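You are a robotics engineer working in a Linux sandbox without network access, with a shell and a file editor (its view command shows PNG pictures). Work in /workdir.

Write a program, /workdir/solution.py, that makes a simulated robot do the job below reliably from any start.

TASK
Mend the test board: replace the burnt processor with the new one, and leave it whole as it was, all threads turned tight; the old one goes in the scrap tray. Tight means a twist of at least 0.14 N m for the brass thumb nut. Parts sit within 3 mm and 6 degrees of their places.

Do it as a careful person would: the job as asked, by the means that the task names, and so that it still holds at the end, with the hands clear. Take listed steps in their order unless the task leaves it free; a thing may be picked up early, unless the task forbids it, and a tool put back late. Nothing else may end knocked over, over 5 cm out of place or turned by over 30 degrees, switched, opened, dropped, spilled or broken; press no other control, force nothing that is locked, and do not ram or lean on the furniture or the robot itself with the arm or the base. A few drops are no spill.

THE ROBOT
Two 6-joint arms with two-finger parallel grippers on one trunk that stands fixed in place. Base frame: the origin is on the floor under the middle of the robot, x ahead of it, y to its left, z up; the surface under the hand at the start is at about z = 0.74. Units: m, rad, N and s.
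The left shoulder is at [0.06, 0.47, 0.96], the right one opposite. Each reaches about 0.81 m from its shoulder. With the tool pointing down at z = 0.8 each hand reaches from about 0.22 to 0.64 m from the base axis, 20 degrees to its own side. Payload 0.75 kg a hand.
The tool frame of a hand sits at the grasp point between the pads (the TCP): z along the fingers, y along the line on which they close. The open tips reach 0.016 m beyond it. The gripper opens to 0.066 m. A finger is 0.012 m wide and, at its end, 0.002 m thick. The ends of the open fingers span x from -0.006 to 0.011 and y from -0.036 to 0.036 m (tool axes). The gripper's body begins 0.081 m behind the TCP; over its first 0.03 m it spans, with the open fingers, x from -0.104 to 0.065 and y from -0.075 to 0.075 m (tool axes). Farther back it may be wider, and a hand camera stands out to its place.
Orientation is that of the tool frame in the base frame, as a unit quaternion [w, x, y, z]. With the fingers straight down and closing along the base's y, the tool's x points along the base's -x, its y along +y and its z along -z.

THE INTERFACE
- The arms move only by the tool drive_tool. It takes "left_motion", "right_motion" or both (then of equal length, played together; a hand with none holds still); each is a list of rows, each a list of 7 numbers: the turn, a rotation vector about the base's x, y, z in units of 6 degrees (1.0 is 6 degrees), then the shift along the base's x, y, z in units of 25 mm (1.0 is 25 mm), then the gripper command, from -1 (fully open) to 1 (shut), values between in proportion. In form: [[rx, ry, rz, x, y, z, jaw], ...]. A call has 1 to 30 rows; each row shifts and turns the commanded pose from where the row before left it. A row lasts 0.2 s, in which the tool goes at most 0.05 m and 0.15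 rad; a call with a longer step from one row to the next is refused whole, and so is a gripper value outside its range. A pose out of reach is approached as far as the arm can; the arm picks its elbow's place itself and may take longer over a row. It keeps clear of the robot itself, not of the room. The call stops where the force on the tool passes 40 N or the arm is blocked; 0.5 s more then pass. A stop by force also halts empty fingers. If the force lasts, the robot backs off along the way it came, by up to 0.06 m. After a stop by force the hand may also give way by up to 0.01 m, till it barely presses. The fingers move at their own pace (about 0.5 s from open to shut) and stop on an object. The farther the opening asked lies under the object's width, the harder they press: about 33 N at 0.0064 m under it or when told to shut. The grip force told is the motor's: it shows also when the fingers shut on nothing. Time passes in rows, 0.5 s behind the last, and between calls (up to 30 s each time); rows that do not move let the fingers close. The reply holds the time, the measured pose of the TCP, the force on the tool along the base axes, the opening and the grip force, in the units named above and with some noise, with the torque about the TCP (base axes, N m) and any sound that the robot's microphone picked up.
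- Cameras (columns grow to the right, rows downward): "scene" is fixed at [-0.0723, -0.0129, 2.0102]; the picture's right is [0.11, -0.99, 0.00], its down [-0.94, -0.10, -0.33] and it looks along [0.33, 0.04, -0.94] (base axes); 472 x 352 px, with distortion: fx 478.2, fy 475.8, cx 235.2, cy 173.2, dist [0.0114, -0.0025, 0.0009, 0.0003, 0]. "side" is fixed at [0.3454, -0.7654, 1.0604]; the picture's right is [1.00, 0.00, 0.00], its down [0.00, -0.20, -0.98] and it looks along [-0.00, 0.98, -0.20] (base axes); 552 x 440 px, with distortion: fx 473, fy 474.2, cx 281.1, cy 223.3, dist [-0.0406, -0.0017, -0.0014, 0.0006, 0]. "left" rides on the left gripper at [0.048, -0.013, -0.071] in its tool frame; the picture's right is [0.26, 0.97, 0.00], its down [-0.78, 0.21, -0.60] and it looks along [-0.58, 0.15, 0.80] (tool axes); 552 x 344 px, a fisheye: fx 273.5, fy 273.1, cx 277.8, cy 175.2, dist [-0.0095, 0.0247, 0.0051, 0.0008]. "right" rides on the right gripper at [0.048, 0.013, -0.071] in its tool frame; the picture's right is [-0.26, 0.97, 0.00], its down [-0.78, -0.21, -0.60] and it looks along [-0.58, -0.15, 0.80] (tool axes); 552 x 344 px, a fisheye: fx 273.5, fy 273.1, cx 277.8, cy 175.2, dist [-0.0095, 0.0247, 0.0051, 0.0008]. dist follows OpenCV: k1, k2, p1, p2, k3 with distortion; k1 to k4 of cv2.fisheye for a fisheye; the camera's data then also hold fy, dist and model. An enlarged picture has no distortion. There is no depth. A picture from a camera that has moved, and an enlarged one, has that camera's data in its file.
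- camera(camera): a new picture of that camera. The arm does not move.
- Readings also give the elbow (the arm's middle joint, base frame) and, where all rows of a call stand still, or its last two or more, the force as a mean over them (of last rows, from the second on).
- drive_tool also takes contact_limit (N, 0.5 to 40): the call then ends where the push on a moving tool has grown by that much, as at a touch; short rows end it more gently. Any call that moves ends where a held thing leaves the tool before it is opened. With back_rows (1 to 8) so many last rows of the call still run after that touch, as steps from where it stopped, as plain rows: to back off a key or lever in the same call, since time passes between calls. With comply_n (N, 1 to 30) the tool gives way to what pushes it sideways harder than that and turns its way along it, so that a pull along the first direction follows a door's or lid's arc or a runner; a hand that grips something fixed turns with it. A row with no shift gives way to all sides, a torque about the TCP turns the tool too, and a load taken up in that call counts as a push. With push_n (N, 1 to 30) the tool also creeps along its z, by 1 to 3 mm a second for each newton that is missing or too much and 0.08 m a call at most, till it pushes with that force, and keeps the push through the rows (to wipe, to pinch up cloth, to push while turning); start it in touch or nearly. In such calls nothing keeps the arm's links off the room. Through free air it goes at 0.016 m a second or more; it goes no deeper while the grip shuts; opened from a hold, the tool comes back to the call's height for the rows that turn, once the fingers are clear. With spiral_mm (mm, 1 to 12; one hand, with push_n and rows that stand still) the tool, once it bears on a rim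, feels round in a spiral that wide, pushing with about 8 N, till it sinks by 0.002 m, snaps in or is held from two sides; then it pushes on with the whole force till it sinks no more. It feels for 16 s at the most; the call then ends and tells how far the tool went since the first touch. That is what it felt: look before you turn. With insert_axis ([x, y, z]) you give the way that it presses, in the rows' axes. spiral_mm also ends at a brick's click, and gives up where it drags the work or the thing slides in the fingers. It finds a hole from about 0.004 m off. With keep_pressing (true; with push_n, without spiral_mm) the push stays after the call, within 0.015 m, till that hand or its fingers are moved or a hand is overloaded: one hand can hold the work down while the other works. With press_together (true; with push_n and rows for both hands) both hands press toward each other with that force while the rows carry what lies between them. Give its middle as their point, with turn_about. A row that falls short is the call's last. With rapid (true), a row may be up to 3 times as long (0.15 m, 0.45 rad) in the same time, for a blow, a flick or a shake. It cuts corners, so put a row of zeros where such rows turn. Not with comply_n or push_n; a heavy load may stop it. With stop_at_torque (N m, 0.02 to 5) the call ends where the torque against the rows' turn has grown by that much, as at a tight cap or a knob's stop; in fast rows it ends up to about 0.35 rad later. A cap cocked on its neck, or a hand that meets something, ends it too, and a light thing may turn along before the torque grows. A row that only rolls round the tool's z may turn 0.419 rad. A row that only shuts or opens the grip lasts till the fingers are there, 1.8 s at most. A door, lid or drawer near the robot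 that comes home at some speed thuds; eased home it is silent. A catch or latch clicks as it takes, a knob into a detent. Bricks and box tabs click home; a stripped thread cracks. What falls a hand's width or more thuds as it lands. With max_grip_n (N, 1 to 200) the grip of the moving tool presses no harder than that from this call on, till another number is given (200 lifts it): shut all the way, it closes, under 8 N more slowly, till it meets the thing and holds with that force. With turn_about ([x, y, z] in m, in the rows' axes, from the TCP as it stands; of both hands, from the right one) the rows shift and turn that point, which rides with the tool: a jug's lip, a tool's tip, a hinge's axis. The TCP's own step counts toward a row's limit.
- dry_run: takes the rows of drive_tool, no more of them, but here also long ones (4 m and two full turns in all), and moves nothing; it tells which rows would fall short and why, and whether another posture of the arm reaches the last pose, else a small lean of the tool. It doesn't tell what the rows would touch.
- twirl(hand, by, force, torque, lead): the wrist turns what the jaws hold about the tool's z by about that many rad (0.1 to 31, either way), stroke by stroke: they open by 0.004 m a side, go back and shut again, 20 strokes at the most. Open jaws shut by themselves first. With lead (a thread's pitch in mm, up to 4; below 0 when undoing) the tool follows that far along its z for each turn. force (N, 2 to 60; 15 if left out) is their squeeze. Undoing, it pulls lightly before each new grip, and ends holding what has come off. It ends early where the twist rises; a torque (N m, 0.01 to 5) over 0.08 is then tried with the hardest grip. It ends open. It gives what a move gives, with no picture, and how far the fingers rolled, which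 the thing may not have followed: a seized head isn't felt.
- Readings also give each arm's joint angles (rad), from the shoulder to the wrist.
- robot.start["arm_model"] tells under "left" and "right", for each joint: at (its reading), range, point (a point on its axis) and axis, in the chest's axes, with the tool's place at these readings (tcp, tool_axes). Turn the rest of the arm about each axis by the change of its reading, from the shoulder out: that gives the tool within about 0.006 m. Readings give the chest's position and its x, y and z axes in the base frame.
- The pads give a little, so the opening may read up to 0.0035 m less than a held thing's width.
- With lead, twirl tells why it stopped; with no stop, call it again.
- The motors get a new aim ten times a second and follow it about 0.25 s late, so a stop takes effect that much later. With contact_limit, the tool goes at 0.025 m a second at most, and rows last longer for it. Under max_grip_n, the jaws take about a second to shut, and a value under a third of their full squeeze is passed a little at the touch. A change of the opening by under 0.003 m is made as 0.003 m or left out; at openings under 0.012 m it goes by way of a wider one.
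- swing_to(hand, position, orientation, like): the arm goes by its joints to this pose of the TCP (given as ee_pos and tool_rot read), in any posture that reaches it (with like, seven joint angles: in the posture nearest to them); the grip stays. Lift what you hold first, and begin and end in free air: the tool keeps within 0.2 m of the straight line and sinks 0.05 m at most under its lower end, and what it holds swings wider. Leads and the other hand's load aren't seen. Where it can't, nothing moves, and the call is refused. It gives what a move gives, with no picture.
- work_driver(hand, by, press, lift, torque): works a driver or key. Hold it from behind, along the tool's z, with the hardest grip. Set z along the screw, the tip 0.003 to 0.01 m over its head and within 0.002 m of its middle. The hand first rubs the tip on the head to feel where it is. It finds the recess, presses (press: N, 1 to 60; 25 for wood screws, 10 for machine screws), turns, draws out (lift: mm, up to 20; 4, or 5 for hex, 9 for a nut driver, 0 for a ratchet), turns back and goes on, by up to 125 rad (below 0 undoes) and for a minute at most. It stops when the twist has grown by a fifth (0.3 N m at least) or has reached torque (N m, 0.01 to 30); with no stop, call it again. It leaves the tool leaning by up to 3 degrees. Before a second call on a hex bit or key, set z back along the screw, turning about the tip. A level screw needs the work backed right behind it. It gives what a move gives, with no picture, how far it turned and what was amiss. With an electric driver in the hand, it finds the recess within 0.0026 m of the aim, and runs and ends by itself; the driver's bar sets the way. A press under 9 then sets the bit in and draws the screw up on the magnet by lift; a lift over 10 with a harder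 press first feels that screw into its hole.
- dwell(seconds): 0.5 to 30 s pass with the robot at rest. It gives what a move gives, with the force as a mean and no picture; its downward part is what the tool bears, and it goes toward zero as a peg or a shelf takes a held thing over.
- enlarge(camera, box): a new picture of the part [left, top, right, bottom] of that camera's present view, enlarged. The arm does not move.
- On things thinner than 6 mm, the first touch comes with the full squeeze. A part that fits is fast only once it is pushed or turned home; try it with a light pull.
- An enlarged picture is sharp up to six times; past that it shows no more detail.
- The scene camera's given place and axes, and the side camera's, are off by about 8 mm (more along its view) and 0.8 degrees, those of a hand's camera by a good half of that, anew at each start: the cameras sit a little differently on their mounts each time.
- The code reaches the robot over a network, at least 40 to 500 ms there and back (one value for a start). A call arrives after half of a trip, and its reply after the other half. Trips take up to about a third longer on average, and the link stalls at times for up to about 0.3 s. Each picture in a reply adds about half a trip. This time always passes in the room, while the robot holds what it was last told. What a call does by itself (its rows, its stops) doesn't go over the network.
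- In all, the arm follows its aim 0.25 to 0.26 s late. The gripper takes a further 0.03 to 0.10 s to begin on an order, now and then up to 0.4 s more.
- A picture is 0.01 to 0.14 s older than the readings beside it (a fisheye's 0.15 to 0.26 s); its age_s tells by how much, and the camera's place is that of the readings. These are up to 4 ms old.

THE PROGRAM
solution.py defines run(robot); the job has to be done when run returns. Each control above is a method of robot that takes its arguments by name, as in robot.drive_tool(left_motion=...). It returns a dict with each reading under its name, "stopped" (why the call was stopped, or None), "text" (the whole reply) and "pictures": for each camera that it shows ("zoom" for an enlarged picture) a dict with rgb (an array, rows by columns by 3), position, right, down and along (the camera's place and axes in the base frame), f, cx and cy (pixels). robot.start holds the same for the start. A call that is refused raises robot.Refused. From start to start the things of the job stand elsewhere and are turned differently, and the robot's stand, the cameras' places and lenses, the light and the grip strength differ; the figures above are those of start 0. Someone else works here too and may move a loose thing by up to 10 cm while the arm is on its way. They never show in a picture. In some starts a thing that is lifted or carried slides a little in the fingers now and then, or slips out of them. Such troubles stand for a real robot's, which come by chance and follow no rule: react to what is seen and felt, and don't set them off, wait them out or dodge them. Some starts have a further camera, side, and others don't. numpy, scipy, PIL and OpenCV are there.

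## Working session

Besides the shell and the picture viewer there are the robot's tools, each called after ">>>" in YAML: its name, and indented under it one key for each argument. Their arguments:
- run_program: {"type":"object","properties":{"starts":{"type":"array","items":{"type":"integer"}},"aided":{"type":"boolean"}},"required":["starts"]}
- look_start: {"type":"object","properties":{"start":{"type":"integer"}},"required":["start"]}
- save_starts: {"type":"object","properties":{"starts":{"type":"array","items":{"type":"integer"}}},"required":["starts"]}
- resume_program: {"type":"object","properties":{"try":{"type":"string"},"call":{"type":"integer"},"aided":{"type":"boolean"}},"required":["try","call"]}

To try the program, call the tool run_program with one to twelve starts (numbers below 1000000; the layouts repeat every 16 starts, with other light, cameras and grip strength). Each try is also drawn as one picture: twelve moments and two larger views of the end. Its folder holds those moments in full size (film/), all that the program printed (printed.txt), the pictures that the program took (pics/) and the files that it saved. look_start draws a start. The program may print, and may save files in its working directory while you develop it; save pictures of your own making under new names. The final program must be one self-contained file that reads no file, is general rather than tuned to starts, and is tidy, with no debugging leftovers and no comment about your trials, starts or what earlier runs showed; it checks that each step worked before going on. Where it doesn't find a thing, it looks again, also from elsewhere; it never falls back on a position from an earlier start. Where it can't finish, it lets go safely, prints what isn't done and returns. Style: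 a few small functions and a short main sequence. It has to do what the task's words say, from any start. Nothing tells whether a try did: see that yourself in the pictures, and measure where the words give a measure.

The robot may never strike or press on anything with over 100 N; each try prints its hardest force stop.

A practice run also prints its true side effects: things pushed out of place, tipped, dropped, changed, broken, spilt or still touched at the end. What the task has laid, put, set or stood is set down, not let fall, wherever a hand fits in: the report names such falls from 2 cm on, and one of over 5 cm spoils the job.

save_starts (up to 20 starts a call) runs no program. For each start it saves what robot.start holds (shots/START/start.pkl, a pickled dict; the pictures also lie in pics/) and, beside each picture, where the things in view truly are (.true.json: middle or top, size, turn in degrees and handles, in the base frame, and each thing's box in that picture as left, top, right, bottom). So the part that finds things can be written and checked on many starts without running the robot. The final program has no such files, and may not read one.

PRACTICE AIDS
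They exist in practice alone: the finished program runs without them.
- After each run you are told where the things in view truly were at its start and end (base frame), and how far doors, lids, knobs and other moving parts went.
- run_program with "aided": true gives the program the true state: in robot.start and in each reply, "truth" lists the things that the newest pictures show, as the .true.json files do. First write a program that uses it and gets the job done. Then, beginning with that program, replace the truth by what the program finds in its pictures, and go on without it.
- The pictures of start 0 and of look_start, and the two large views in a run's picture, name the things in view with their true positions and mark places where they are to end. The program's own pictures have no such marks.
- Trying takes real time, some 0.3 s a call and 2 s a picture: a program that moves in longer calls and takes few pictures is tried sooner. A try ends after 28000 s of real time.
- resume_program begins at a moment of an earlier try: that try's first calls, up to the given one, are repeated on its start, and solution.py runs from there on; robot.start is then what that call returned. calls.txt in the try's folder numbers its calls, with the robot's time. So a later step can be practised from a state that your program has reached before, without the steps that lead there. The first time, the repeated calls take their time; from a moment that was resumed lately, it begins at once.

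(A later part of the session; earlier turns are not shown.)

View /tmp/m.png

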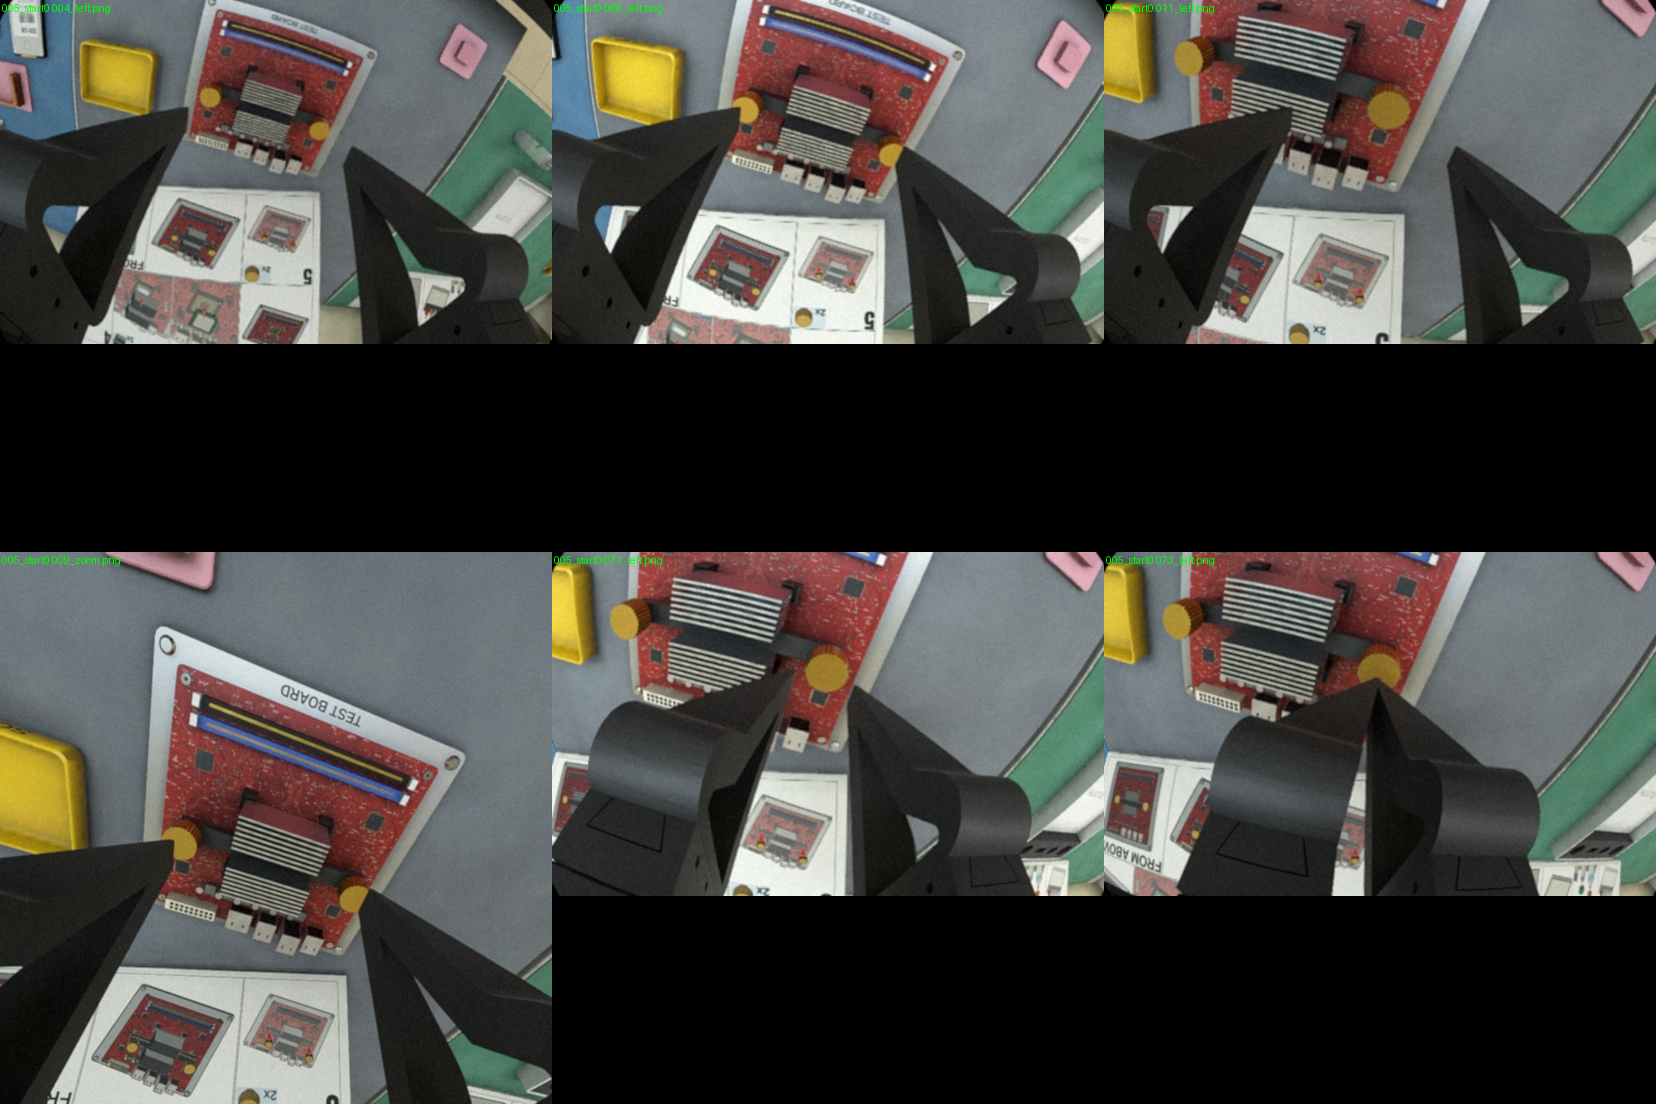

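```bash
cd /workdir; cat > lib0.py <<'EOF'
import numpy as np, json, pickle
from scipy.spatial.transform import Rotation as Rot
def rot(q): return Rot.from_quat([q[1],q[2],q[3],q[0]])
DOWN=Rot.from_matrix(np.diag([-1.,1,-1]))
def Rz(d): return Rot.from_euler('z',d,degrees=True)
def Ry(d): return Rot.from_euler('y',d,degrees=True)
def Rx(d): return Rot.from_euler('x',d,degrees=True)
LOG=[]
class Rig:
    def __init__(s,robot):
        s.robot=robot; st=robot.start; s.last=st
        s.cmd={h:[np.array(st[h+'_ee_pos']),rot(st[h+'_tool_rot'])] for h in ('left','right')}
        LOG.append(dict(kind='start',r=st))
    def go(s,h,p,R,jaw=-1,hold=0,step=0.02,**kw):
        dp=np.array(p)-s.cmd[h][0]; dr=(R*s.cmd[h][1].inv()).as_rotvec()
        n=int(max(1,np.ceil(np.linalg.norm(dp)/step),np.ceil(np.linalg.norm(dr)/0.12)))
        rows=[list(np.degrees(dr)/6/n)+list(dp/0.025/n)+[jaw]]*n+[[0]*6+[jaw]]*hold
        r=s.robot.drive_tool(**{h+'_motion':rows},**kw)
        s.cmd[h]=[np.array(p),R]; s.last=r
        LOG.append(dict(kind='go',h=h,p=np.array(p),R=R.as_matrix(),r=r))
        if r['stopped']: print(r['stopped'])
        return r
    def pic(s,cam,box=None,tag=''):
        p=s.robot.camera(camera=cam)['pictures'][cam] if box is None else s.robot.enlarge(camera=cam,box=[int(b) for b in box])['pictures']['zoom']
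        LOG.append(dict(kind='pic',cam=cam,box=box,pic=p,r={k:v for k,v in s.last.items() if k!='pictures'},tag=tag))
        return p
def save(): pickle.dump(LOG,open('log.pkl','wb'))
def find(st,name): return [t for t in st['truth'] if t['name']==name]
EOF
cat lib0.py > solution.py; cat >> solution.py <<'EOF'
def run(robot):
    g=Rig(robot)
    b=np.array(find(robot.start,'finned aluminium block')[0]['centre']); b[2]=0
    h='left' if b[1]>0 else 'right'; o='right' if h=='left' else 'left'; sg=1 if h=='left' else -1
    g.go(o,[0.3,-0.35*sg,1.0],DOWN)
    views=[([-0.0,0,0.96],0,0),([0.0,0,0.93],0,20),([0.03,0,0.92],0,30),([-0.02,0,0.90],0,0),([0,0.06*sg,0.85],0,0),([0,0.06*sg,0.85],45*sg,0),([0,0.06*sg,0.85],90*sg,0),([0,0.06*sg,0.85],-45*sg,0),([0,0.06*sg,0.85],-90*sg,0),([0,0.06*sg,0.85],-135*sg,0),
      ([0,-0.06*sg,0.85],-90*sg,0),([0,-0.06*sg,0.85],0,0),([0,0,0.84],0,0),([0,0,0.86],90*sg,0),([-0.05,0.05*sg,0.84],0,0),([0.0,0.0,0.90],-90*sg,0)]
    for p,yaw,pitch in views:
        g.go(h,b+p,Rz(yaw)*Ry(pitch)*DOWN,hold=1)
        g.pic(h,tag='view')
        g.pic(h,[160,0,400,200],tag='viewz')
    p=b+[0,0.06*sg,0.85]
    g.go(h,p,DOWN)
    rng=np.random.default_rng(0)
    for k in range(40):
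        g.go(h,p+rng.normal(size=3)*0.004,Rot.from_rotvec(rng.normal(size=3)*0.015)*DOWN)
        g.pic(h,tag='small')
    g.go(h,b+[-0.08,0.13*sg,0.85],DOWN)
    for jaw in (-1,0,0.6,1):
        g.go(h,b+[-0.08,0.13*sg,0.85],DOWN,jaw=jaw,hold=3)
        g.pic(h,tag='jaw')
        g.pic(h,[170,50,380,240],tag='jawz')
    save()
EOF
```

```text
(no output)
```

>>> run_program:
  starts: [0,1,6]
  aided: true

```text
start 0: the program ran to its end; ended at 112 s after 143 calls; force stops 0; side effects: none; picture: runs/006_start0/film.png
truly, at the start (base frame, m): new processor middle [0.267, 0.008, 0.755], turned -86.0 degrees; finned aluminium block middle [0.412, 0.112, 0.78], turned -90.0 degrees; black clamp bar middle [0.412, 0.112, 0.773], turned -90.0 degrees; brass thumb nut middle [0.412, 0.172, 0.788], turned -90.0 degrees; brass thumb nut middle [0.412, 0.052, 0.788], turned -90.0 degrees; rig scrap top [0.437, -0.088, 0.744], turned -90.0 degrees; pink chip rest middle [0.262, 0.317, 0.746], turned -90.0 degrees; pink chip rest middle [0.267, 0.008, 0.746], turned -86.0 degrees; scrap tray middle [0.437, -0.088, 0.751], turned -90.0 degrees; swab tube middle [0.315, 0.507, 0.781], turned -90.0 degrees; black blower middle [0.267, -0.265, 0.745], turned -98.0 degrees; disk caddy middle [0.387, -0.263, 0.745], turned -87.0 degrees; test board leaflet middle [0.689, 0.059, 0.873], turned -72.0 degrees; green swab lid middle [0.315, 0.563, 0.748], turned -90.0 degrees; yellow dusting brush middle [0.315, 0.62, 0.785], turned -90.0 degrees
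truly, at the end (base frame, m): new processor middle [0.267, 0.008, 0.755], turned -86.0 degrees; finned aluminium block middle [0.412, 0.112, 0.78], turned -90.0 degrees; black clamp bar middle [0.412, 0.112, 0.773], turned -90.0 degrees; brass thumb nut middle [0.412, 0.172, 0.788], turned -90.0 degrees; brass thumb nut middle [0.412, 0.052, 0.788], turned -90.0 degrees; rig scrap top [0.437, -0.088, 0.744], turned -90.0 degrees; pink chip rest middle [0.262, 0.317, 0.746], turned -90.0 degrees; pink chip rest middle [0.267, 0.008, 0.746], turned -86.0 degrees; blue main board middle [0.327, -0.41, 0.748], turned -88.0 degrees; black blower middle [0.267, -0.265, 0.745], turned -98.0 degrees; swab tube middle [0.315, 0.507, 0.781], turned -90.0 degrees; disk caddy middle [0.387, -0.263, 0.745], turned -87.0 degrees; copper heat pipe middle [0.497, -0.358, 0.753], turned -90.0 degrees; pink cooler rest middle [0.497, -0.36, 0.748], turned -90.0 degrees; green swab lid middle [0.315, 0.563, 0.748], turned -90.0 degrees; scrap tray middle [0.437, -0.088, 0.751], turned -90.0 degrees

start 1: the program ran to its end; ended at 122 s after 143 calls; force stops 0; side effects: none; picture: runs/006_start1/film.png
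truly, at the start (base frame, m): new processor middle [0.31, 0.062, 0.755], turned -91.0 degrees; finned aluminium block middle [0.412, 0.212, 0.78], turned -90.0 degrees; black clamp bar middle [0.412, 0.212, 0.773], turned -90.0 degrees; brass thumb nut middle [0.412, 0.272, 0.788], turned -90.0 degrees; brass thumb nut middle [0.412, 0.152, 0.788], turned -90.0 degrees; rig scrap top [0.424, 0.036, 0.744], turned 24.0 degrees; pink chip rest middle [0.31, 0.062, 0.746], turned -91.0 degrees; scrap tray middle [0.424, 0.036, 0.751], turned 24.0 degrees; disk caddy middle [0.387, -0.163, 0.745], turned -87.0 degrees; black blower middle [0.267, -0.165, 0.745], turned -98.0 degrees; pink chip rest middle [0.262, 0.417, 0.746], turned -90.0 degrees; copper heat pipe middle [0.497, -0.258, 0.753], turned -90.0 degrees; swab tube middle [0.315, 0.607, 0.781], turned -90.0 degrees; test board leaflet middle [0.655, 0.116, 0.873], turned -88.0 degrees; pink cooler rest middle [0.497, -0.26, 0.748], turned -90.0 degrees; blue main board middle [0.327, -0.31, 0.748], turned -88.0 degrees
truly, at the end (base frame, m): new processor middle [0.31, 0.062, 0.755], turned -91.0 degrees; finned aluminium block middle [0.412, 0.212, 0.78], turned -90.0 degrees; black clamp bar middle [0.412, 0.212, 0.773], turned -90.0 degrees; brass thumb nut middle [0.412, 0.272, 0.788], turned -90.0 degrees; brass thumb nut middle [0.412, 0.152, 0.788], turned -90.0 degrees; rig scrap top [0.424, 0.036, 0.744], turned 24.0 degrees; pink chip rest middle [0.262, 0.417, 0.746], turned -90.0 degrees; blue main board middle [0.327, -0.31, 0.748], turned -88.0 degrees; swab tube middle [0.315, 0.607, 0.781], turned -90.0 degrees; pink chip rest middle [0.31, 0.062, 0.746], turned -91.0 degrees;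 black blower middle [0.267, -0.165, 0.745], turned -98.0 degrees; disk caddy middle [0.387, -0.163, 0.745], turned -87.0 degrees; green swab lid middle [0.315, 0.663, 0.748], turned -90.0 degrees; scrap tray middle [0.424, 0.036, 0.751], turned 24.0 degrees; pink cooler rest middle [0.497, -0.26, 0.748], turned -90.0 degrees; copper heat pipe middle [0.497, -0.258, 0.753], turned -90.0 degrees

start 6: the program ran to its end; ended at 125 s after 143 calls; force stops 0; side effects: none; picture: runs/006_start6/film.png
truly, at the start (base frame, m): new processor middle [0.311, -0.234, 0.755], turned -104.0 degrees; finned aluminium block middle [0.462, -0.038, 0.78], turned -90.0 degrees; black clamp bar middle [0.462, -0.038, 0.773], turned -90.0 degrees; brass thumb nut middle [0.462, 0.022, 0.788], turned -90.0 degrees; brass thumb nut middle [0.462, -0.098, 0.788], turned -90.0 degrees; rig scrap top [0.457, -0.213, 0.744], turned -103.0 degrees; pink chip rest middle [0.312, 0.167, 0.746], turned -90.0 degrees; pink chip rest middle [0.311, -0.234, 0.746], turned -104.0 degrees; black blower middle [0.317, -0.415, 0.745], turned -98.0 degrees; scrap tray middle [0.457, -0.213, 0.751], turned -103.0 degrees; disk caddy middle [0.437, -0.413, 0.745], turned -87.0 degrees; swab tube middle [0.365, 0.357, 0.781], turned -90.0 degrees; copper heat pipe middle [0.547, -0.508, 0.753], turned -90.0 degrees; blue main board middle [0.377, -0.56, 0.748], turned -88.0 degrees; pink cooler rest middle [0.547, -0.51, 0.748], turned -90.0 degrees; green swab lid middle [0.365, 0.413, 0.748], turned -90.0 degrees
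truly, at the end (base frame, m): new processor middle [0.311, -0.234, 0.755], turned -104.0 degrees; finned aluminium block middle [0.462, -0.038, 0.78], turned -90.0 degrees; black clamp bar middle [0.462, -0.038, 0.773], turned -90.0 degrees; brass thumb nut middle [0.462, 0.022, 0.788], turned -90.0 degrees; brass thumb nut middle [0.462, -0.098, 0.788], turned -90.0 degrees; rig scrap top [0.457, -0.213, 0.744], turned -103.0 degrees; pink chip rest middle [0.311, -0.234, 0.746], turned -104.0 degrees; scrap tray middle [0.457, -0.213, 0.751], turned -103.0 degrees; swab tube middle [0.365, 0.357, 0.781], turned -90.0 degrees; yellow dusting brush middle [0.365, 0.47, 0.785], turned -90.0 degrees; black blower middle [0.317, -0.415, 0.745], turned -98.0 degrees; green swab lid middle [0.365, 0.413, 0.748], turned -90.0 degrees; disk caddy middle [0.437, -0.413, 0.745], turned -87.0 degrees; orange spray cap middle [0.365, 0.525, 0.752], turned -90.0 degrees; pink chip rest middle [0.312, 0.167, 0.746], turned -90.0 degrees; blue spray bottle middle [0.365, 0.585, 0.793], turned -90.0 degrees
```

```bash
cd /workdir; ls runs/006_start0 runs/006_start0/pics | head -20; python3 - <<'EOF'
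import pickle,cv2,numpy as np
ims=[]
for s in (0,1,6):
    L=pickle.load(open(f'runs/006_start{s}/log.pkl','rb'))
    V=[e for e in L if e['kind']=='pic' and e['tag']=='viewz']
    J=[e for e in L if e['kind']=='pic' and e['tag']=='jawz']
    ims.append(np.vstack([V[2]['pic']['rgb'],J[1]['pic']['rgb']]))
    print(V[2]['pic']['f'],V[2]['pic']['cx'],V[2]['pic']['cy'])
    p=L[0]['r']['pictures']['left']; print({k:(v if k!='rgb' else v.shape) for k,v in p.items() if k in('f','fy','cx','cy','dist','rgb')})
cv2.imwrite('/tmp/m.png',np.hstack(ims)[:,:,::-1])
EOF
```

```text
runs/006_start0:
calls.txt
film
film.png
log.pkl
pics
printed.txt
solution.py

runs/006_start0/pics:
000_left.json
000_left.png
000_right.json
000_right.png
000_scene.json
000_scene.png
000_side.json
000_side.png
004_left.json
004_left.png
500.5 270.0 453.7
{'f': 273.5, 'cx': 277.8, 'cy': 175.2, 'fy': 273.1, 'dist': array([-0.0095,  0.0247,  0.0051,  0.0008]), 'rgb': (344, 552, 3)}
500.5 270.0 453.7
{'f': 273.5, 'cx': 277.8, 'cy': 175.2, 'fy': 273.1, 'dist': array([-0.0095,  0.0247,  0.0051,  0.0008]), 'rgb': (344, 552, 3)}
500.5 270.0 453.7
{'f': 273.5, 'cx': 277.8, 'cy': 175.2, 'fy': 273.1, 'dist': array([-0.0095,  0.0247,  0.0051,  0.0008]), 'rgb': (344, 552, 3)}
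```

View /tmp/m.png

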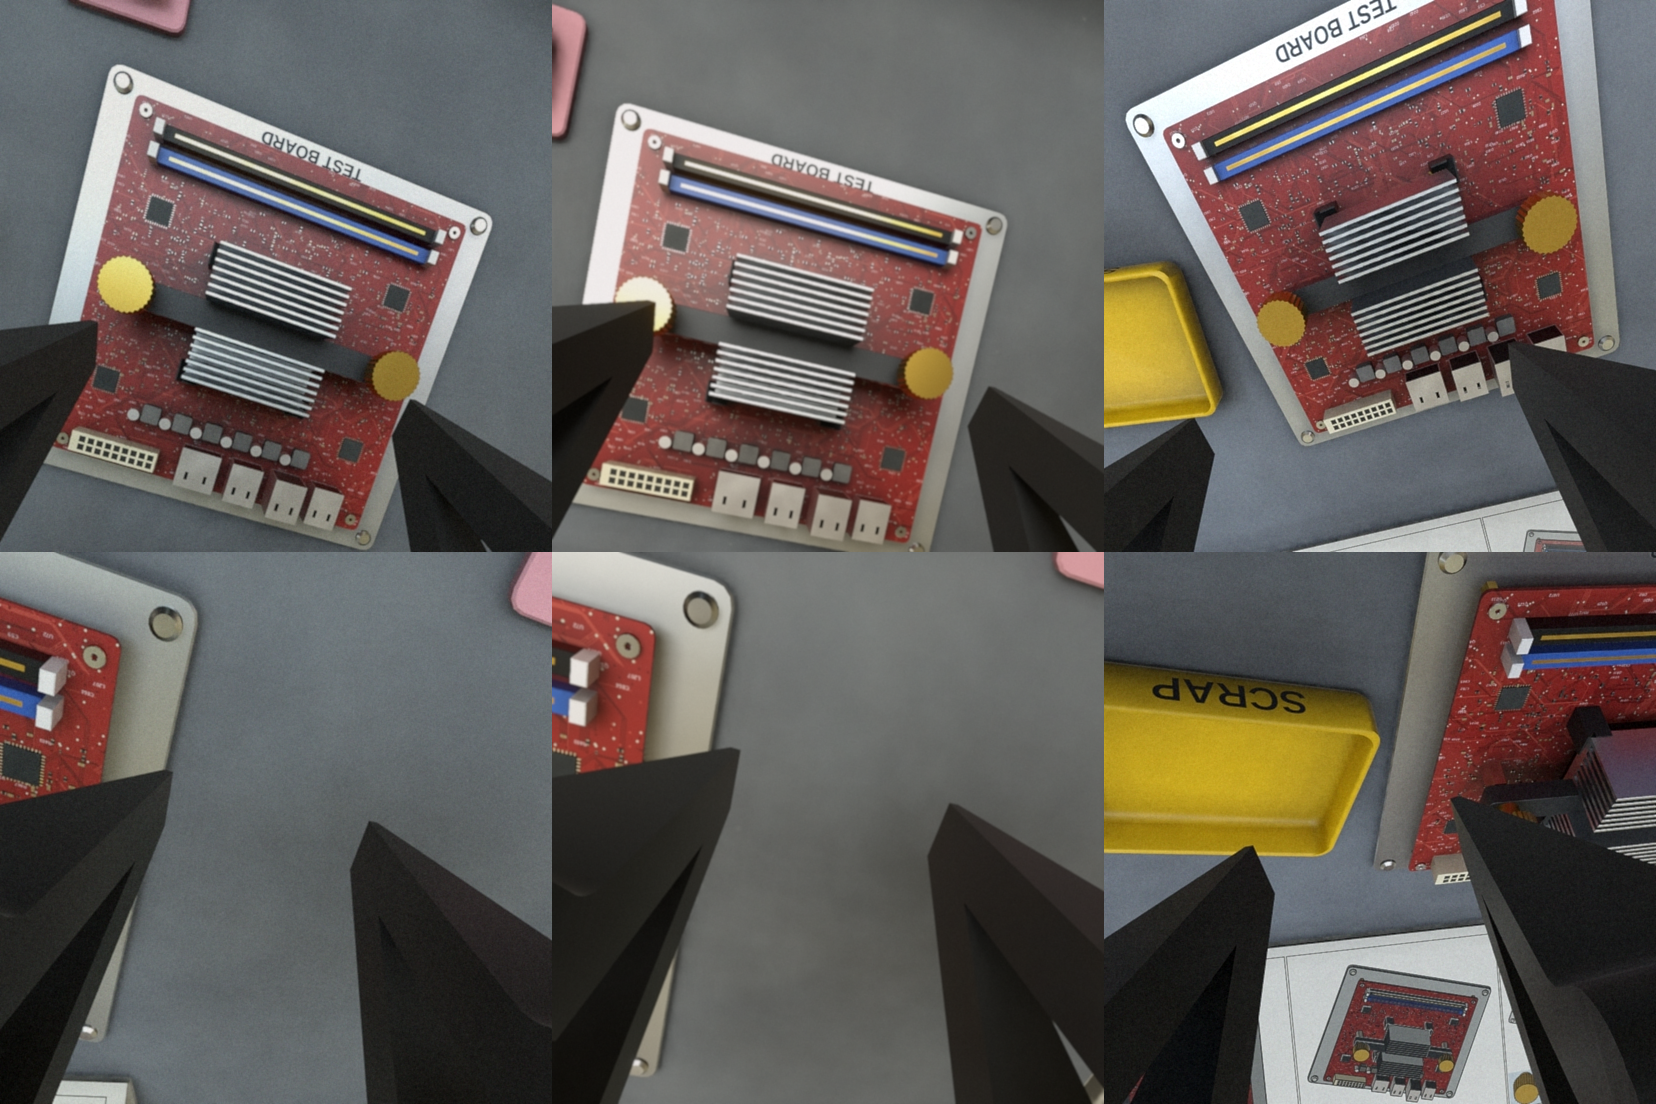

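```bash
cd /workdir; cat > tools/cam.py <<'EOF'
import numpy as np, cv2
from scipy.spatial.transform import Rotation as Rot
from scipy.optimize import least_squares
def pose(R,p):
    T=np.eye(4); T[:3,:3]=R; T[:3,3]=p; return T
def twist(v): return pose(Rot.from_rotvec(v[:3]).as_matrix(),v[3:6])
def ortho(R): return Rot.from_matrix(R).as_matrix()
def tool(r,h):
    q=r[h+'_tool_rot']; return pose(Rot.from_quat([q[1],q[2],q[3],q[0]]).as_matrix(),r[h+'_ee_pos'])
class View:
    def __init__(s,pic):
        s.rgb=pic['rgb']; s.f=np.array([pic['f'],pic.get('fy',pic['f'])]); s.c=np.array([pic['cx'],pic['cy']])
        s.model=pic.get('model'); s.dist=np.array(pic.get('dist',[0]*5),float)
        s.T=pose(ortho(np.c_[pic['right'],pic['down'],pic['along']]),pic['position']); s.T0=s.T.copy()
    def project(s,P,T=None):
        T=s.T if T is None else T
        X=(np.asarray(P)-T[:3,3])@T[:3,:3]; k=s.dist
        if s.model=='fisheye':
            r=np.hypot(X[...,0],X[...,1])+1e-12; t=np.arctan2(r,X[...,2]); t2=t*t
            u=X[...,:2]*(t*(1+t2*(k[0]+t2*(k[1]+t2*(k[2]+t2*k[3]))))/r)[...,None]
        else:
            u=X[...,:2]/np.maximum(X[...,2:],1e-6)
            if s.model=='radial':
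                x,y=u[...,0],u[...,1]; r2=x*x+y*y; g=1+r2*(k[0]+r2*(k[1]+r2*k[4]))
                u=np.stack([x*g+2*k[2]*x*y+k[3]*(r2+2*x*x),y*g+k[2]*(r2+2*y*y)+2*k[3]*x*y],-1)
        return u*s.f+s.c
    def rays(s,uv):
        u=(np.asarray(uv,float).reshape(-1,2)-s.c)/s.f; k=s.dist
        if s.model=='fisheye':
            rd=np.linalg.norm(u,axis=1)+1e-12; t=rd.copy()
            for _ in range(12):
                t2=t*t; t=rd/(1+t2*(k[0]+t2*(k[1]+t2*(k[2]+t2*k[3]))))
            d=np.c_[u*(np.sin(t)/rd)[:,None],np.cos(t)]
        else:
            if s.model=='radial': u=cv2.undistortPoints(u[:,None],np.eye(3),k)[:,0]
            d=np.c_[u,np.ones(len(u))]
        return d@s.T[:3,:3].T
    def lift(s,uv,z):
        d=s.rays(uv); return s.T[:3,3]+d*((z-s.T[2,3])/d[:,2])[:,None]
    def top(s,c,half,res,z,img=None):
        n=int(round(half/res)); a=np.arange(-n,n+1)*res
        P=np.stack(np.broadcast_arrays(c[0]-a[:,None],c[1]-a[None,:],z),-1)
        m=s.project(P).astype(np.float32)
        return cv2.remap(s.rgb if img is None else img,m[...,0],m[...,1],cv2.INTER_CUBIC)
EOF
cat > tools/ba.py <<'EOF'
import sys,pickle; sys.path.insert(0,'tools')
from cam import *
from scipy.sparse import lil_matrix
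run=sys.argv[1]
L=pickle.load(open(run+'/log.pkl','rb'))
b=np.array([t for t in L[0]['r']['truth'] if t['name'].startswith('finned')][0]['centre']); 
ZP=0.755
E=[e for e in L if e['kind']=='pic' and e['tag'] in('viewz',)]
V=[View(e['pic']) for e in E]
res=0.00025; half=0.12; n=int(round(half/res))
sift=cv2.SIFT_create(contrastThreshold=0.01)
def feats(v):
    im=v.top(b,half,res,ZP); f=cv2.GaussianBlur(im.astype(np.float32),(0,0),6)
    m=((f[...,0]>1.3*f[...,1])&(f[...,0]>1.3*f[...,2])&(f[...,1]<1.3*f[...,2])).astype(np.uint8)
    m=cv2.erode(m,np.ones((11,11)))
    k,d=sift.detectAndCompute(im[...,1],m)
    p=np.array([x.pt for x in k]); P=np.c_[b[0]-(p[:,1]-n)*res,b[1]-(p[:,0]-n)*res,np.full(len(p),ZP)]
    return P,d,v.project(P)
for it in range(2):
    F=[feats(v) for v in V]; M=[]
    bf=cv2.BFMatcher()
    for i in range(len(V)):
        for j in range(i):
            mm=[a for a,c in bf.knnMatch(F[i][1],F[j][1],k=2) if a.distance<0.75*c.distance]
            if len(mm)<15: continue
            I=np.array([a.queryIdx for a in mm]);J=np.array([a.trainIdx for a in mm])
            H,ok=cv2.findHomography(F[i][0][I,:2]*1e3,F[j][0][J,:2]*1e3,cv2.RANSAC,0.4); ok=ok[:,0]>0
            if ok.sum()<15: continue
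            sel=np.random.permutation(np.nonzero(ok)[0])[:80]
            M.append((i,j,F[i][2][I[sel]],F[j][2][J[sel]]))
    T0=[v.T.copy() for v in V]
    def f(x):
        for k,v in enumerate(V): v.T=T0[k]@twist(x[6*k:6*k+6])
        r=[(V[j].project(V[i].lift(a,ZP))-c).ravel() for i,j,a,c in M]
        r.append(np.concatenate([(v.T[:3,3]-v.T0[:3,3])*10 for v in V]))
        return np.concatenate(r)
    s=least_squares(f,np.zeros(6*len(V)),loss='soft_l1',f_scale=0.4,x_scale=0.01); r=f(s.x)
    print(len(M),len(r),np.median(abs(r)))
pickle.dump((b,[v.T for v in V]),open(run+'/ba.pkl','wb'))
S=np.array([v.top(b,half,res,ZP) for v in V]).astype(np.float32); S[S.sum(-1)==0]=np.nan
cv2.imwrite('/tmp/m.png',np.nan_to_num(np.nanmedian(S,0))[...,::-1])
EOF
time python3 tools/ba.py runs/006_start0 2>&1 | tail -3
```

```text
[ WARN:0@61.765] global loadsave.cpp:1063 imwrite_ Unsupported depth image for selected encoder is fallbacked to CV_8U.
110 14872 0.18958391364054705
110 15032 0.1892037709625498
real	1m2.030s
user	1m29.174s
sys	0m1.946s
```

View /tmp/m.png

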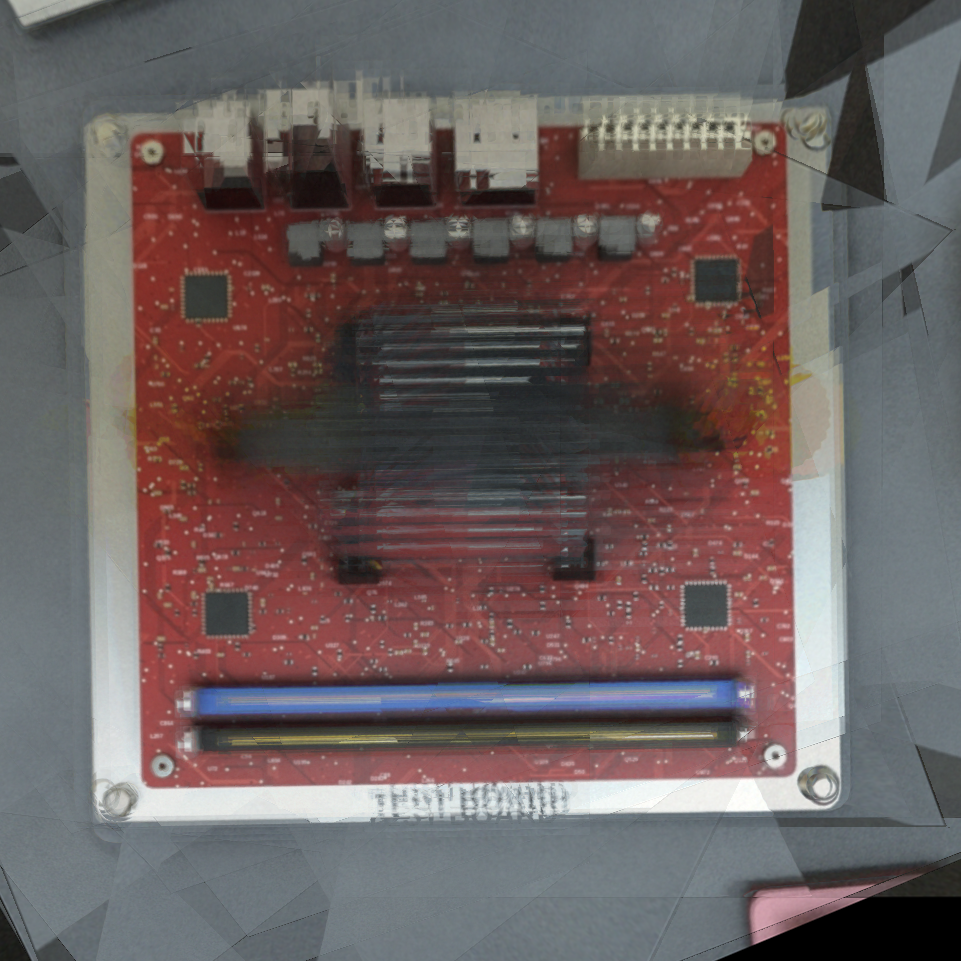

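```bash
cd /workdir; cat > tools/gauge.py <<'EOF'
import sys,pickle; sys.path.insert(0,'tools')
from cam import *
from scipy.ndimage import map_coordinates
from scipy.optimize import minimize
run=sys.argv[1]
L=pickle.load(open(run+'/log.pkl','rb')); b,Ts=pickle.load(open(run+'/ba.pkl','rb'))
V=[View(e['pic']) for e in L if e['kind']=='pic' and e['tag']=='viewz']
for v,T in zip(V,Ts): v.T=T; v.im=cv2.GaussianBlur(v.rgb.astype(np.float32),(0,0),0.7)
def samp(v,P):
    uv=v.project(P); ok=(uv>1).all(-1)&(uv<550).all(-1)
    return np.stack([map_coordinates(v.im[...,c],[uv[...,1],uv[...,0]],order=1) for c in range(3)],-1),ok
def edge(P,N,d):
    s=0
    for v in V:
        a,o1=samp(v,P-N*d); c,o2=samp(v,P+N*d)
        s+=(np.minimum(np.linalg.norm(a-c,axis=-1),80)*(o1&o2)).sum()
    return s/len(P)/len(V)
t=np.linspace(0,2*np.pi,90,endpoint=False); C=np.c_[np.cos(t),np.sin(t),0*t]
out=[]
for sy in (1,-1):
    best=max(((edge(np.array([b[0]+dx,b[1]+sy*0.058+dy,z])+C[::3]*0.0104,C[::3],0.001),dx,dy,z) for dx in np.arange(-.006,.016,.003) for dy in np.arange(-.008,.012,.003) for z in (0.794,0.799,.804)))
    x=np.array([b[0]+best[1],b[1]+sy*0.058+best[2],best[3],0.0104])
    for d in (0.001,0.0004):
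        r=minimize(lambda x:-edge(x[:3]+C*x[3],C,d),x,method='Nelder-Mead',options=dict(xatol=1e-5,fatol=1e-3,initial_simplex=np.vstack([x,x+np.eye(4)*0.001]))); x=r.x
    print(x,r.fun); out.append(x)
out=np.array(out); d=out[0,:3]-out[1,:3]; s=0.12/np.linalg.norm(d); print('scale',s,'nut top above pcb',(out[:,2]-0.755)*s,'r',out[:,3]*s)
yaw=np.arctan2(d[1],d[0])-np.pi/2; R=Rot.from_euler('z',-yaw).as_matrix(); o=out[:,:3].mean(0)
zp=0.799-(o[2]-0.755)*s; print('pcb z',zp,'yaw',np.degrees(yaw))
for v in V: v.T=pose(R@v.T[:3,:3],R@(v.T[:3,3]-o)*s+[0,0,0.799])
pickle.dump([v.T for v in V],open(run+'/ba2.pkl','wb'))
S=np.array([v.top([0,0],0.12,0.0002,zp) for v in V]).astype(np.float32); S[S.sum(-1)==0]=np.nan
im=np.nan_to_num(np.nanmedian(S,0)).astype(np.uint8); cv2.imwrite(run+'/ortho.png',im[...,::-1])
f=cv2.GaussianBlur(im.astype(np.float32),(0,0),1); red=f[...,0]-(f[...,1]+f[...,2])/2
for nm,prof in (('y',red[700:800].mean(0)),('y',red[380:420].mean(0)),('x',red[:,240:270].mean(1)),('x',red[:,450:750].mean(1))):
    k=np.nonzero(prof>0.5*np.percentile(prof,85))[0]; print(nm,(600-k[0]+.5)*.2,(600-k[-1]-.5)*.2)
dark=((f.sum(-1)<260)&(red<25)).astype(np.uint8); dark=cv2.morphologyEx(dark,cv2.MORPH_OPEN,np.ones((15,15)))
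n,l,st,ce=cv2.connectedComponentsWithStats(dark)
for k in range(1,n):
    if 2000<st[k,4]<4500: print('chip',(600-ce[k][::-1])*.2,st[k,2:4]*.2)
EOF
time python3 tools/gauge.py runs/006_start0 2>&1 | tail -20
```

```text
/workdir/tools/gauge.py:32: RuntimeWarning: All-NaN slice encountered
  im=np.nan_to_num(np.nanmedian(S,0)).astype(np.uint8); cv2.imwrite(run+'/ortho.png',im[...,::-1])
[0.41729265 0.17401249 0.79837292 0.01037632] -50.556602478027344
[0.41920423 0.05832701 0.79842794 0.01034954] -33.246585845947266
scale 1.0371534882957636 nut top above pcb [0.04498438 0.04504144] r [0.01076184 0.01073406]
pcb z 0.7539870917608772 yaw 0.9466705052211802
y 85.10000000000001 -84.9
y 85.30000000000001 -85.10000000000001
x 83.5 -84.9
x 73.10000000000001 -85.10000000000001
chip [69.16944366 58.48280147] [16.2 11. ]
chip [ 66.29870455 -11.22281655] [17.4  7. ]
chip [ 52.56624186 -12.23976211] [23.6  8.4]
chip [ 44.26140351 -66.24323308] [11.4 11.4]
chip [42.21892664 66.09545888] [11.2 11.4]
chip [-27.09869322 -29.07031736] [14.2 12.2]
chip [-39.9875      62.09907895] [11.2 11. ]
chip [-39.96539343 -62.1158136 ] [10.4 10.2]
real	0m7.339s
user	0m5.992s
sys	0m1.665s
```

```bash
cd /workdir; cat > tools/loc.py <<'EOF'
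from cam import *
RES=0.0004; HALF=0.12; ZP=0.754; N=int(round(HALF/RES))
def texture(top):
    f=top.astype(np.float32)+8
    g=np.log(f[...,1]+0.3*f[...,0])
    s=cv2.GaussianBlur(f,(0,0),2.5)
    red=((s[...,0]>1.25*s[...,1])&(s[...,0]>1.2*s[...,2])&(s[...,1]<1.3*s[...,2])).astype(np.uint8)
    red=cv2.erode(cv2.morphologyEx(red,cv2.MORPH_CLOSE,np.ones((7,7))),np.ones((5,5)))
    g=cv2.GaussianBlur(g,(0,0),0.8)-cv2.GaussianBlur(g,(0,0),3)
    return np.clip(g,-.15,.15)*red,red
def w(px): return np.c_[(N-px[:,1])*RES,(N-px[:,0])*RES,np.full(len(px),ZP)]
def locate(v,ref):
    g0,m0=ref; h=16
    for search in (70,10,4):
        g,m=texture(v.top([0,0],HALF,RES,ZP)); A=[];B=[]
        G=cv2.copyMakeBorder(g0,*[search]*4,cv2.BORDER_CONSTANT)
        for y in range(h,2*N-h,h):
            for x in range(h,2*N-h,h):
                if m[y-h:y+h+1,x-h:x+h+1].mean()<0.75: continue
                c=cv2.matchTemplate(G[y-h:y+h+1+2*search,x-h:x+h+1+2*search],g[y-h:y+h+1,x-h:x+h+1],cv2.TM_CCOEFF_NORMED)
                _,s,_,(i,j)=cv2.minMaxLoc(c)
                if s<0.35 or min(i,j)<1 or max(i,j)>=2*search: continue
                di=(c[j,i+1]-c[j,i-1])/(2*(2*s-c[j,i+1]-c[j,i-1])+1e-9); dj=(c[j+1,i]-c[j-1,i])/(2*(2*s-c[j+1,i]-c[j-1,i])+1e-9)
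                A.append((x,y));B.append((x+i+di-search,y+j+dj-search))
        if len(A)<8: return 0,0
        A=np.array(A,float);B=np.array(B)
        H,ok=cv2.findHomography(A,B,cv2.RANSAC,2.0 if search>20 else 1.0,maxIters=5000); ok=ok[:,0]>0
        uv=v.project(w(A[ok])); P=w(B[ok]); T=v.T
        s=least_squares(lambda x:(v.project(P,T@twist(x))-uv).ravel(),np.zeros(6),loss='soft_l1',f_scale=.3,x_scale=.01)
        v.T=T@twist(s.x)
    v.cov=np.linalg.inv(s.jac.T@s.jac)*np.mean(s.fun**2)
    return ok.sum(),np.sqrt(np.mean(s.fun**2))
EOF
cat > tools/poses.py <<'EOF'
import sys,pickle,time; sys.path.insert(0,'tools')
from loc import *
o=cv2.imread('runs/006_start0/ortho.png')[...,::-1]
ref=texture(cv2.GaussianBlur(o,(0,0),0.7)[::2,::2])
np.set_printoptions(precision=2,suppress=True,linewidth=200)
for run in sys.argv[1:]:
    L=pickle.load(open(run+'/log.pkl','rb'))
    b=np.array([t for t in L[0]['r']['truth'] if t['name'].startswith('finned')][0]['centre']); b[2]=0
    out=[]; corr=np.eye(4); t0=time.time()
    for e in L:
        if e['kind']=='go': last=e
        if e['kind']!='pic' or e['tag'].startswith('jaw'): continue
        v=View(e['pic']); B=pose(np.eye(3),-b); v.T=B@v.T0
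        n,rms=locate(v,ref)
        if n<15: print('fail',e['tag'],n); continue
        T=np.linalg.inv(B)@v.T; Tt=tool(e['r'],e['cam']); X=np.linalg.inv(Tt)@v.T0; Te=T@np.linalg.inv(X)
        out.append(dict(tag=e['tag'],T=T,T0=v.T0,r=e['r'],h=e['cam'],n=n,rms=rms,cmd=pose(last['R'],last['p'])))
        if e['tag']!='small' and run==sys.argv[1] or (e['tag']=='small' and len(out)<44 and run==sys.argv[1]): print(e['tag'],n,round(rms,2),'tcp err',(Te[:3,3]-Tt[:3,3])*1e3,'deg',np.degrees(Rot.from_matrix(Te[:3,:3]@Tt[:3,:3].T).as_rotvec()))
    print(run,len(out),time.time()-t0); pickle.dump((L[0]['r']['arm_model'],out),open(run+'/poses.pkl','wb'))
EOF
python3 tools/poses.py runs/006_start0 runs/006_start1 runs/006_start6
```

```text
view 139 0.14 tcp err [-9.24 -2.8   6.67] deg [-1.7  -1.61  3.59]
viewz 202 0.07 tcp err [-9.21 -3.17  6.21] deg [-1.74 -1.57  3.52]
view 146 0.14 tcp err [-6.05 -1.19  6.04] deg [-0.46 -1.54  4.04]
viewz 179 0.06 tcp err [-6.75 -2.31  5.5 ] deg [-0.31 -1.69  4.02]
view 115 0.15 tcp err [ 0.02 -5.04 10.27] deg [-0.38 -2.33  4.12]
viewz 165 0.07 tcp err [-1.8  -5.7   7.48] deg [ 0.07 -1.73  4.11]
view 153 0.13 tcp err [-9.54 -2.96  6.58] deg [-1.86 -1.51  3.41]
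viewz 197 0.11 tcp err [-9.79 -3.3   6.2 ] deg [-1.91 -1.55  3.41]
view 141 0.14 tcp err [-8.67 -2.09  6.93] deg [-1.69 -1.66  3.45]
viewz 123 0.16 tcp err [-8.7  -2.41  6.53] deg [-1.71 -1.63  3.44]
view 79 0.09 tcp err [-8.95 -7.32  6.38] deg [-1.61 -1.97  3.41]
viewz 89 0.06 tcp err [-8.92 -7.39  6.19] deg [-1.8  -1.99  3.36]
view 81 0.11 tcp err [ -5.59 -11.07   6.22] deg [-1.38 -2.17  3.35]
viewz 83 0.12 tcp err [ -5.64 -11.18   5.99] deg [-1.44 -2.41  3.32]
view 133 0.13 tcp err [-4.96  1.71  6.89] deg [-1.34 -1.56  3.53]
viewz 126 0.15 tcp err [-5.24  1.63  6.48] deg [-1.39 -1.56  3.51]
view 146 0.14 tcp err [0.2  2.13 6.37] deg [-1.13 -1.78  3.6 ]
viewz 172 0.17 tcp err [0.01 1.97 6.23] deg [-0.97 -1.72  3.58]
view 107 0.13 tcp err [ 3.95 -1.54  6.41] deg [-0.88 -1.81  3.63]
viewz 152 0.2 tcp err [ 3.5  -1.49  6.21] deg [-0.75 -2.    3.58]
view 77 0.12 tcp err [-0.81  0.99  6.41] deg [-1.4  -1.15  3.54]
viewz 89 0.09 tcp err [-1.56  1.1   5.86] deg [-1.44 -1.38  3.58]
view 161 0.14 tcp err [-9.78 -2.86  5.97] deg [-1.97 -1.59  3.45]
viewz 125 0.19 tcp err [-10.1   -3.37   5.75] deg [-2.03 -1.55  3.4 ]
view 153 0.13 tcp err [-9.03 -2.68  5.73] deg [-1.75 -1.44  3.47]
viewz 162 0.16 tcp err [-9.35 -2.73  6.29] deg [-1.89 -1.57  3.41]
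view 76 0.15 tcp err [ -6.66 -11.27   6.07] deg [-1.68 -2.45  3.37]
viewz 114 0.17 tcp err [ -6.05 -11.23   5.92] deg [-1.76 -2.35  3.36]
view 134 0.16 tcp err [-9.27 -2.32  6.88] deg [-1.78 -1.44  3.48]
viewz 94 0.19 tcp err [-9.23 -2.56  6.33] deg [-1.88 -1.43  3.43]
view 94 0.14 tcp err [-0.48  1.73  6.51] deg [-1.36 -1.47  3.65]
viewz 157 0.09 tcp err [-0.93  1.35  6.18] deg [-1.19 -1.51  3.57]
small 133 0.14 tcp err [-8.73 -2.03  6.76] deg [-1.71 -1.6   3.45]
small 112 0.13 tcp err [-8.53 -1.73  7.34] deg [-1.72 -1.71  3.45]
small 150 0.15 tcp err [-8.69 -1.87  6.69] deg [-1.67 -1.55  3.43]
small 138 0.14 tcp err [-10.41  -2.34   4.75] deg [-2.02 -1.54  3.24]
small 111 0.14 tcp err [-8.95 -1.4   6.63] deg [-1.67 -1.57  3.4 ]
small 136 0.16 tcp err [-8.31 -1.95  6.67] deg [-1.9  -1.54  3.46]
small 135 0.14 tcp err [-8.96 -2.04  6.67] deg [-1.86 -1.69  3.35]
small 112 0.15 tcp err [-8.96 -1.73  6.85] deg [-1.52 -1.82  3.29]
small 107 0.12 tcp err [-8.95 -2.19  7.19] deg [-1.72 -1.59  3.49]
small 144 0.15 tcp err [-8.75 -2.44  6.86] deg [-1.84 -1.6   3.36]
small 149 0.14 tcp err [-8.96 -1.39  6.78] deg [-1.66 -1.71  3.35]
runs/006_start0 72 19.339862823486328
runs/006_start1 72 17.30325436592102
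fail view 0
fail viewz 13
runs/006_start6 70 20.297072410583496
```

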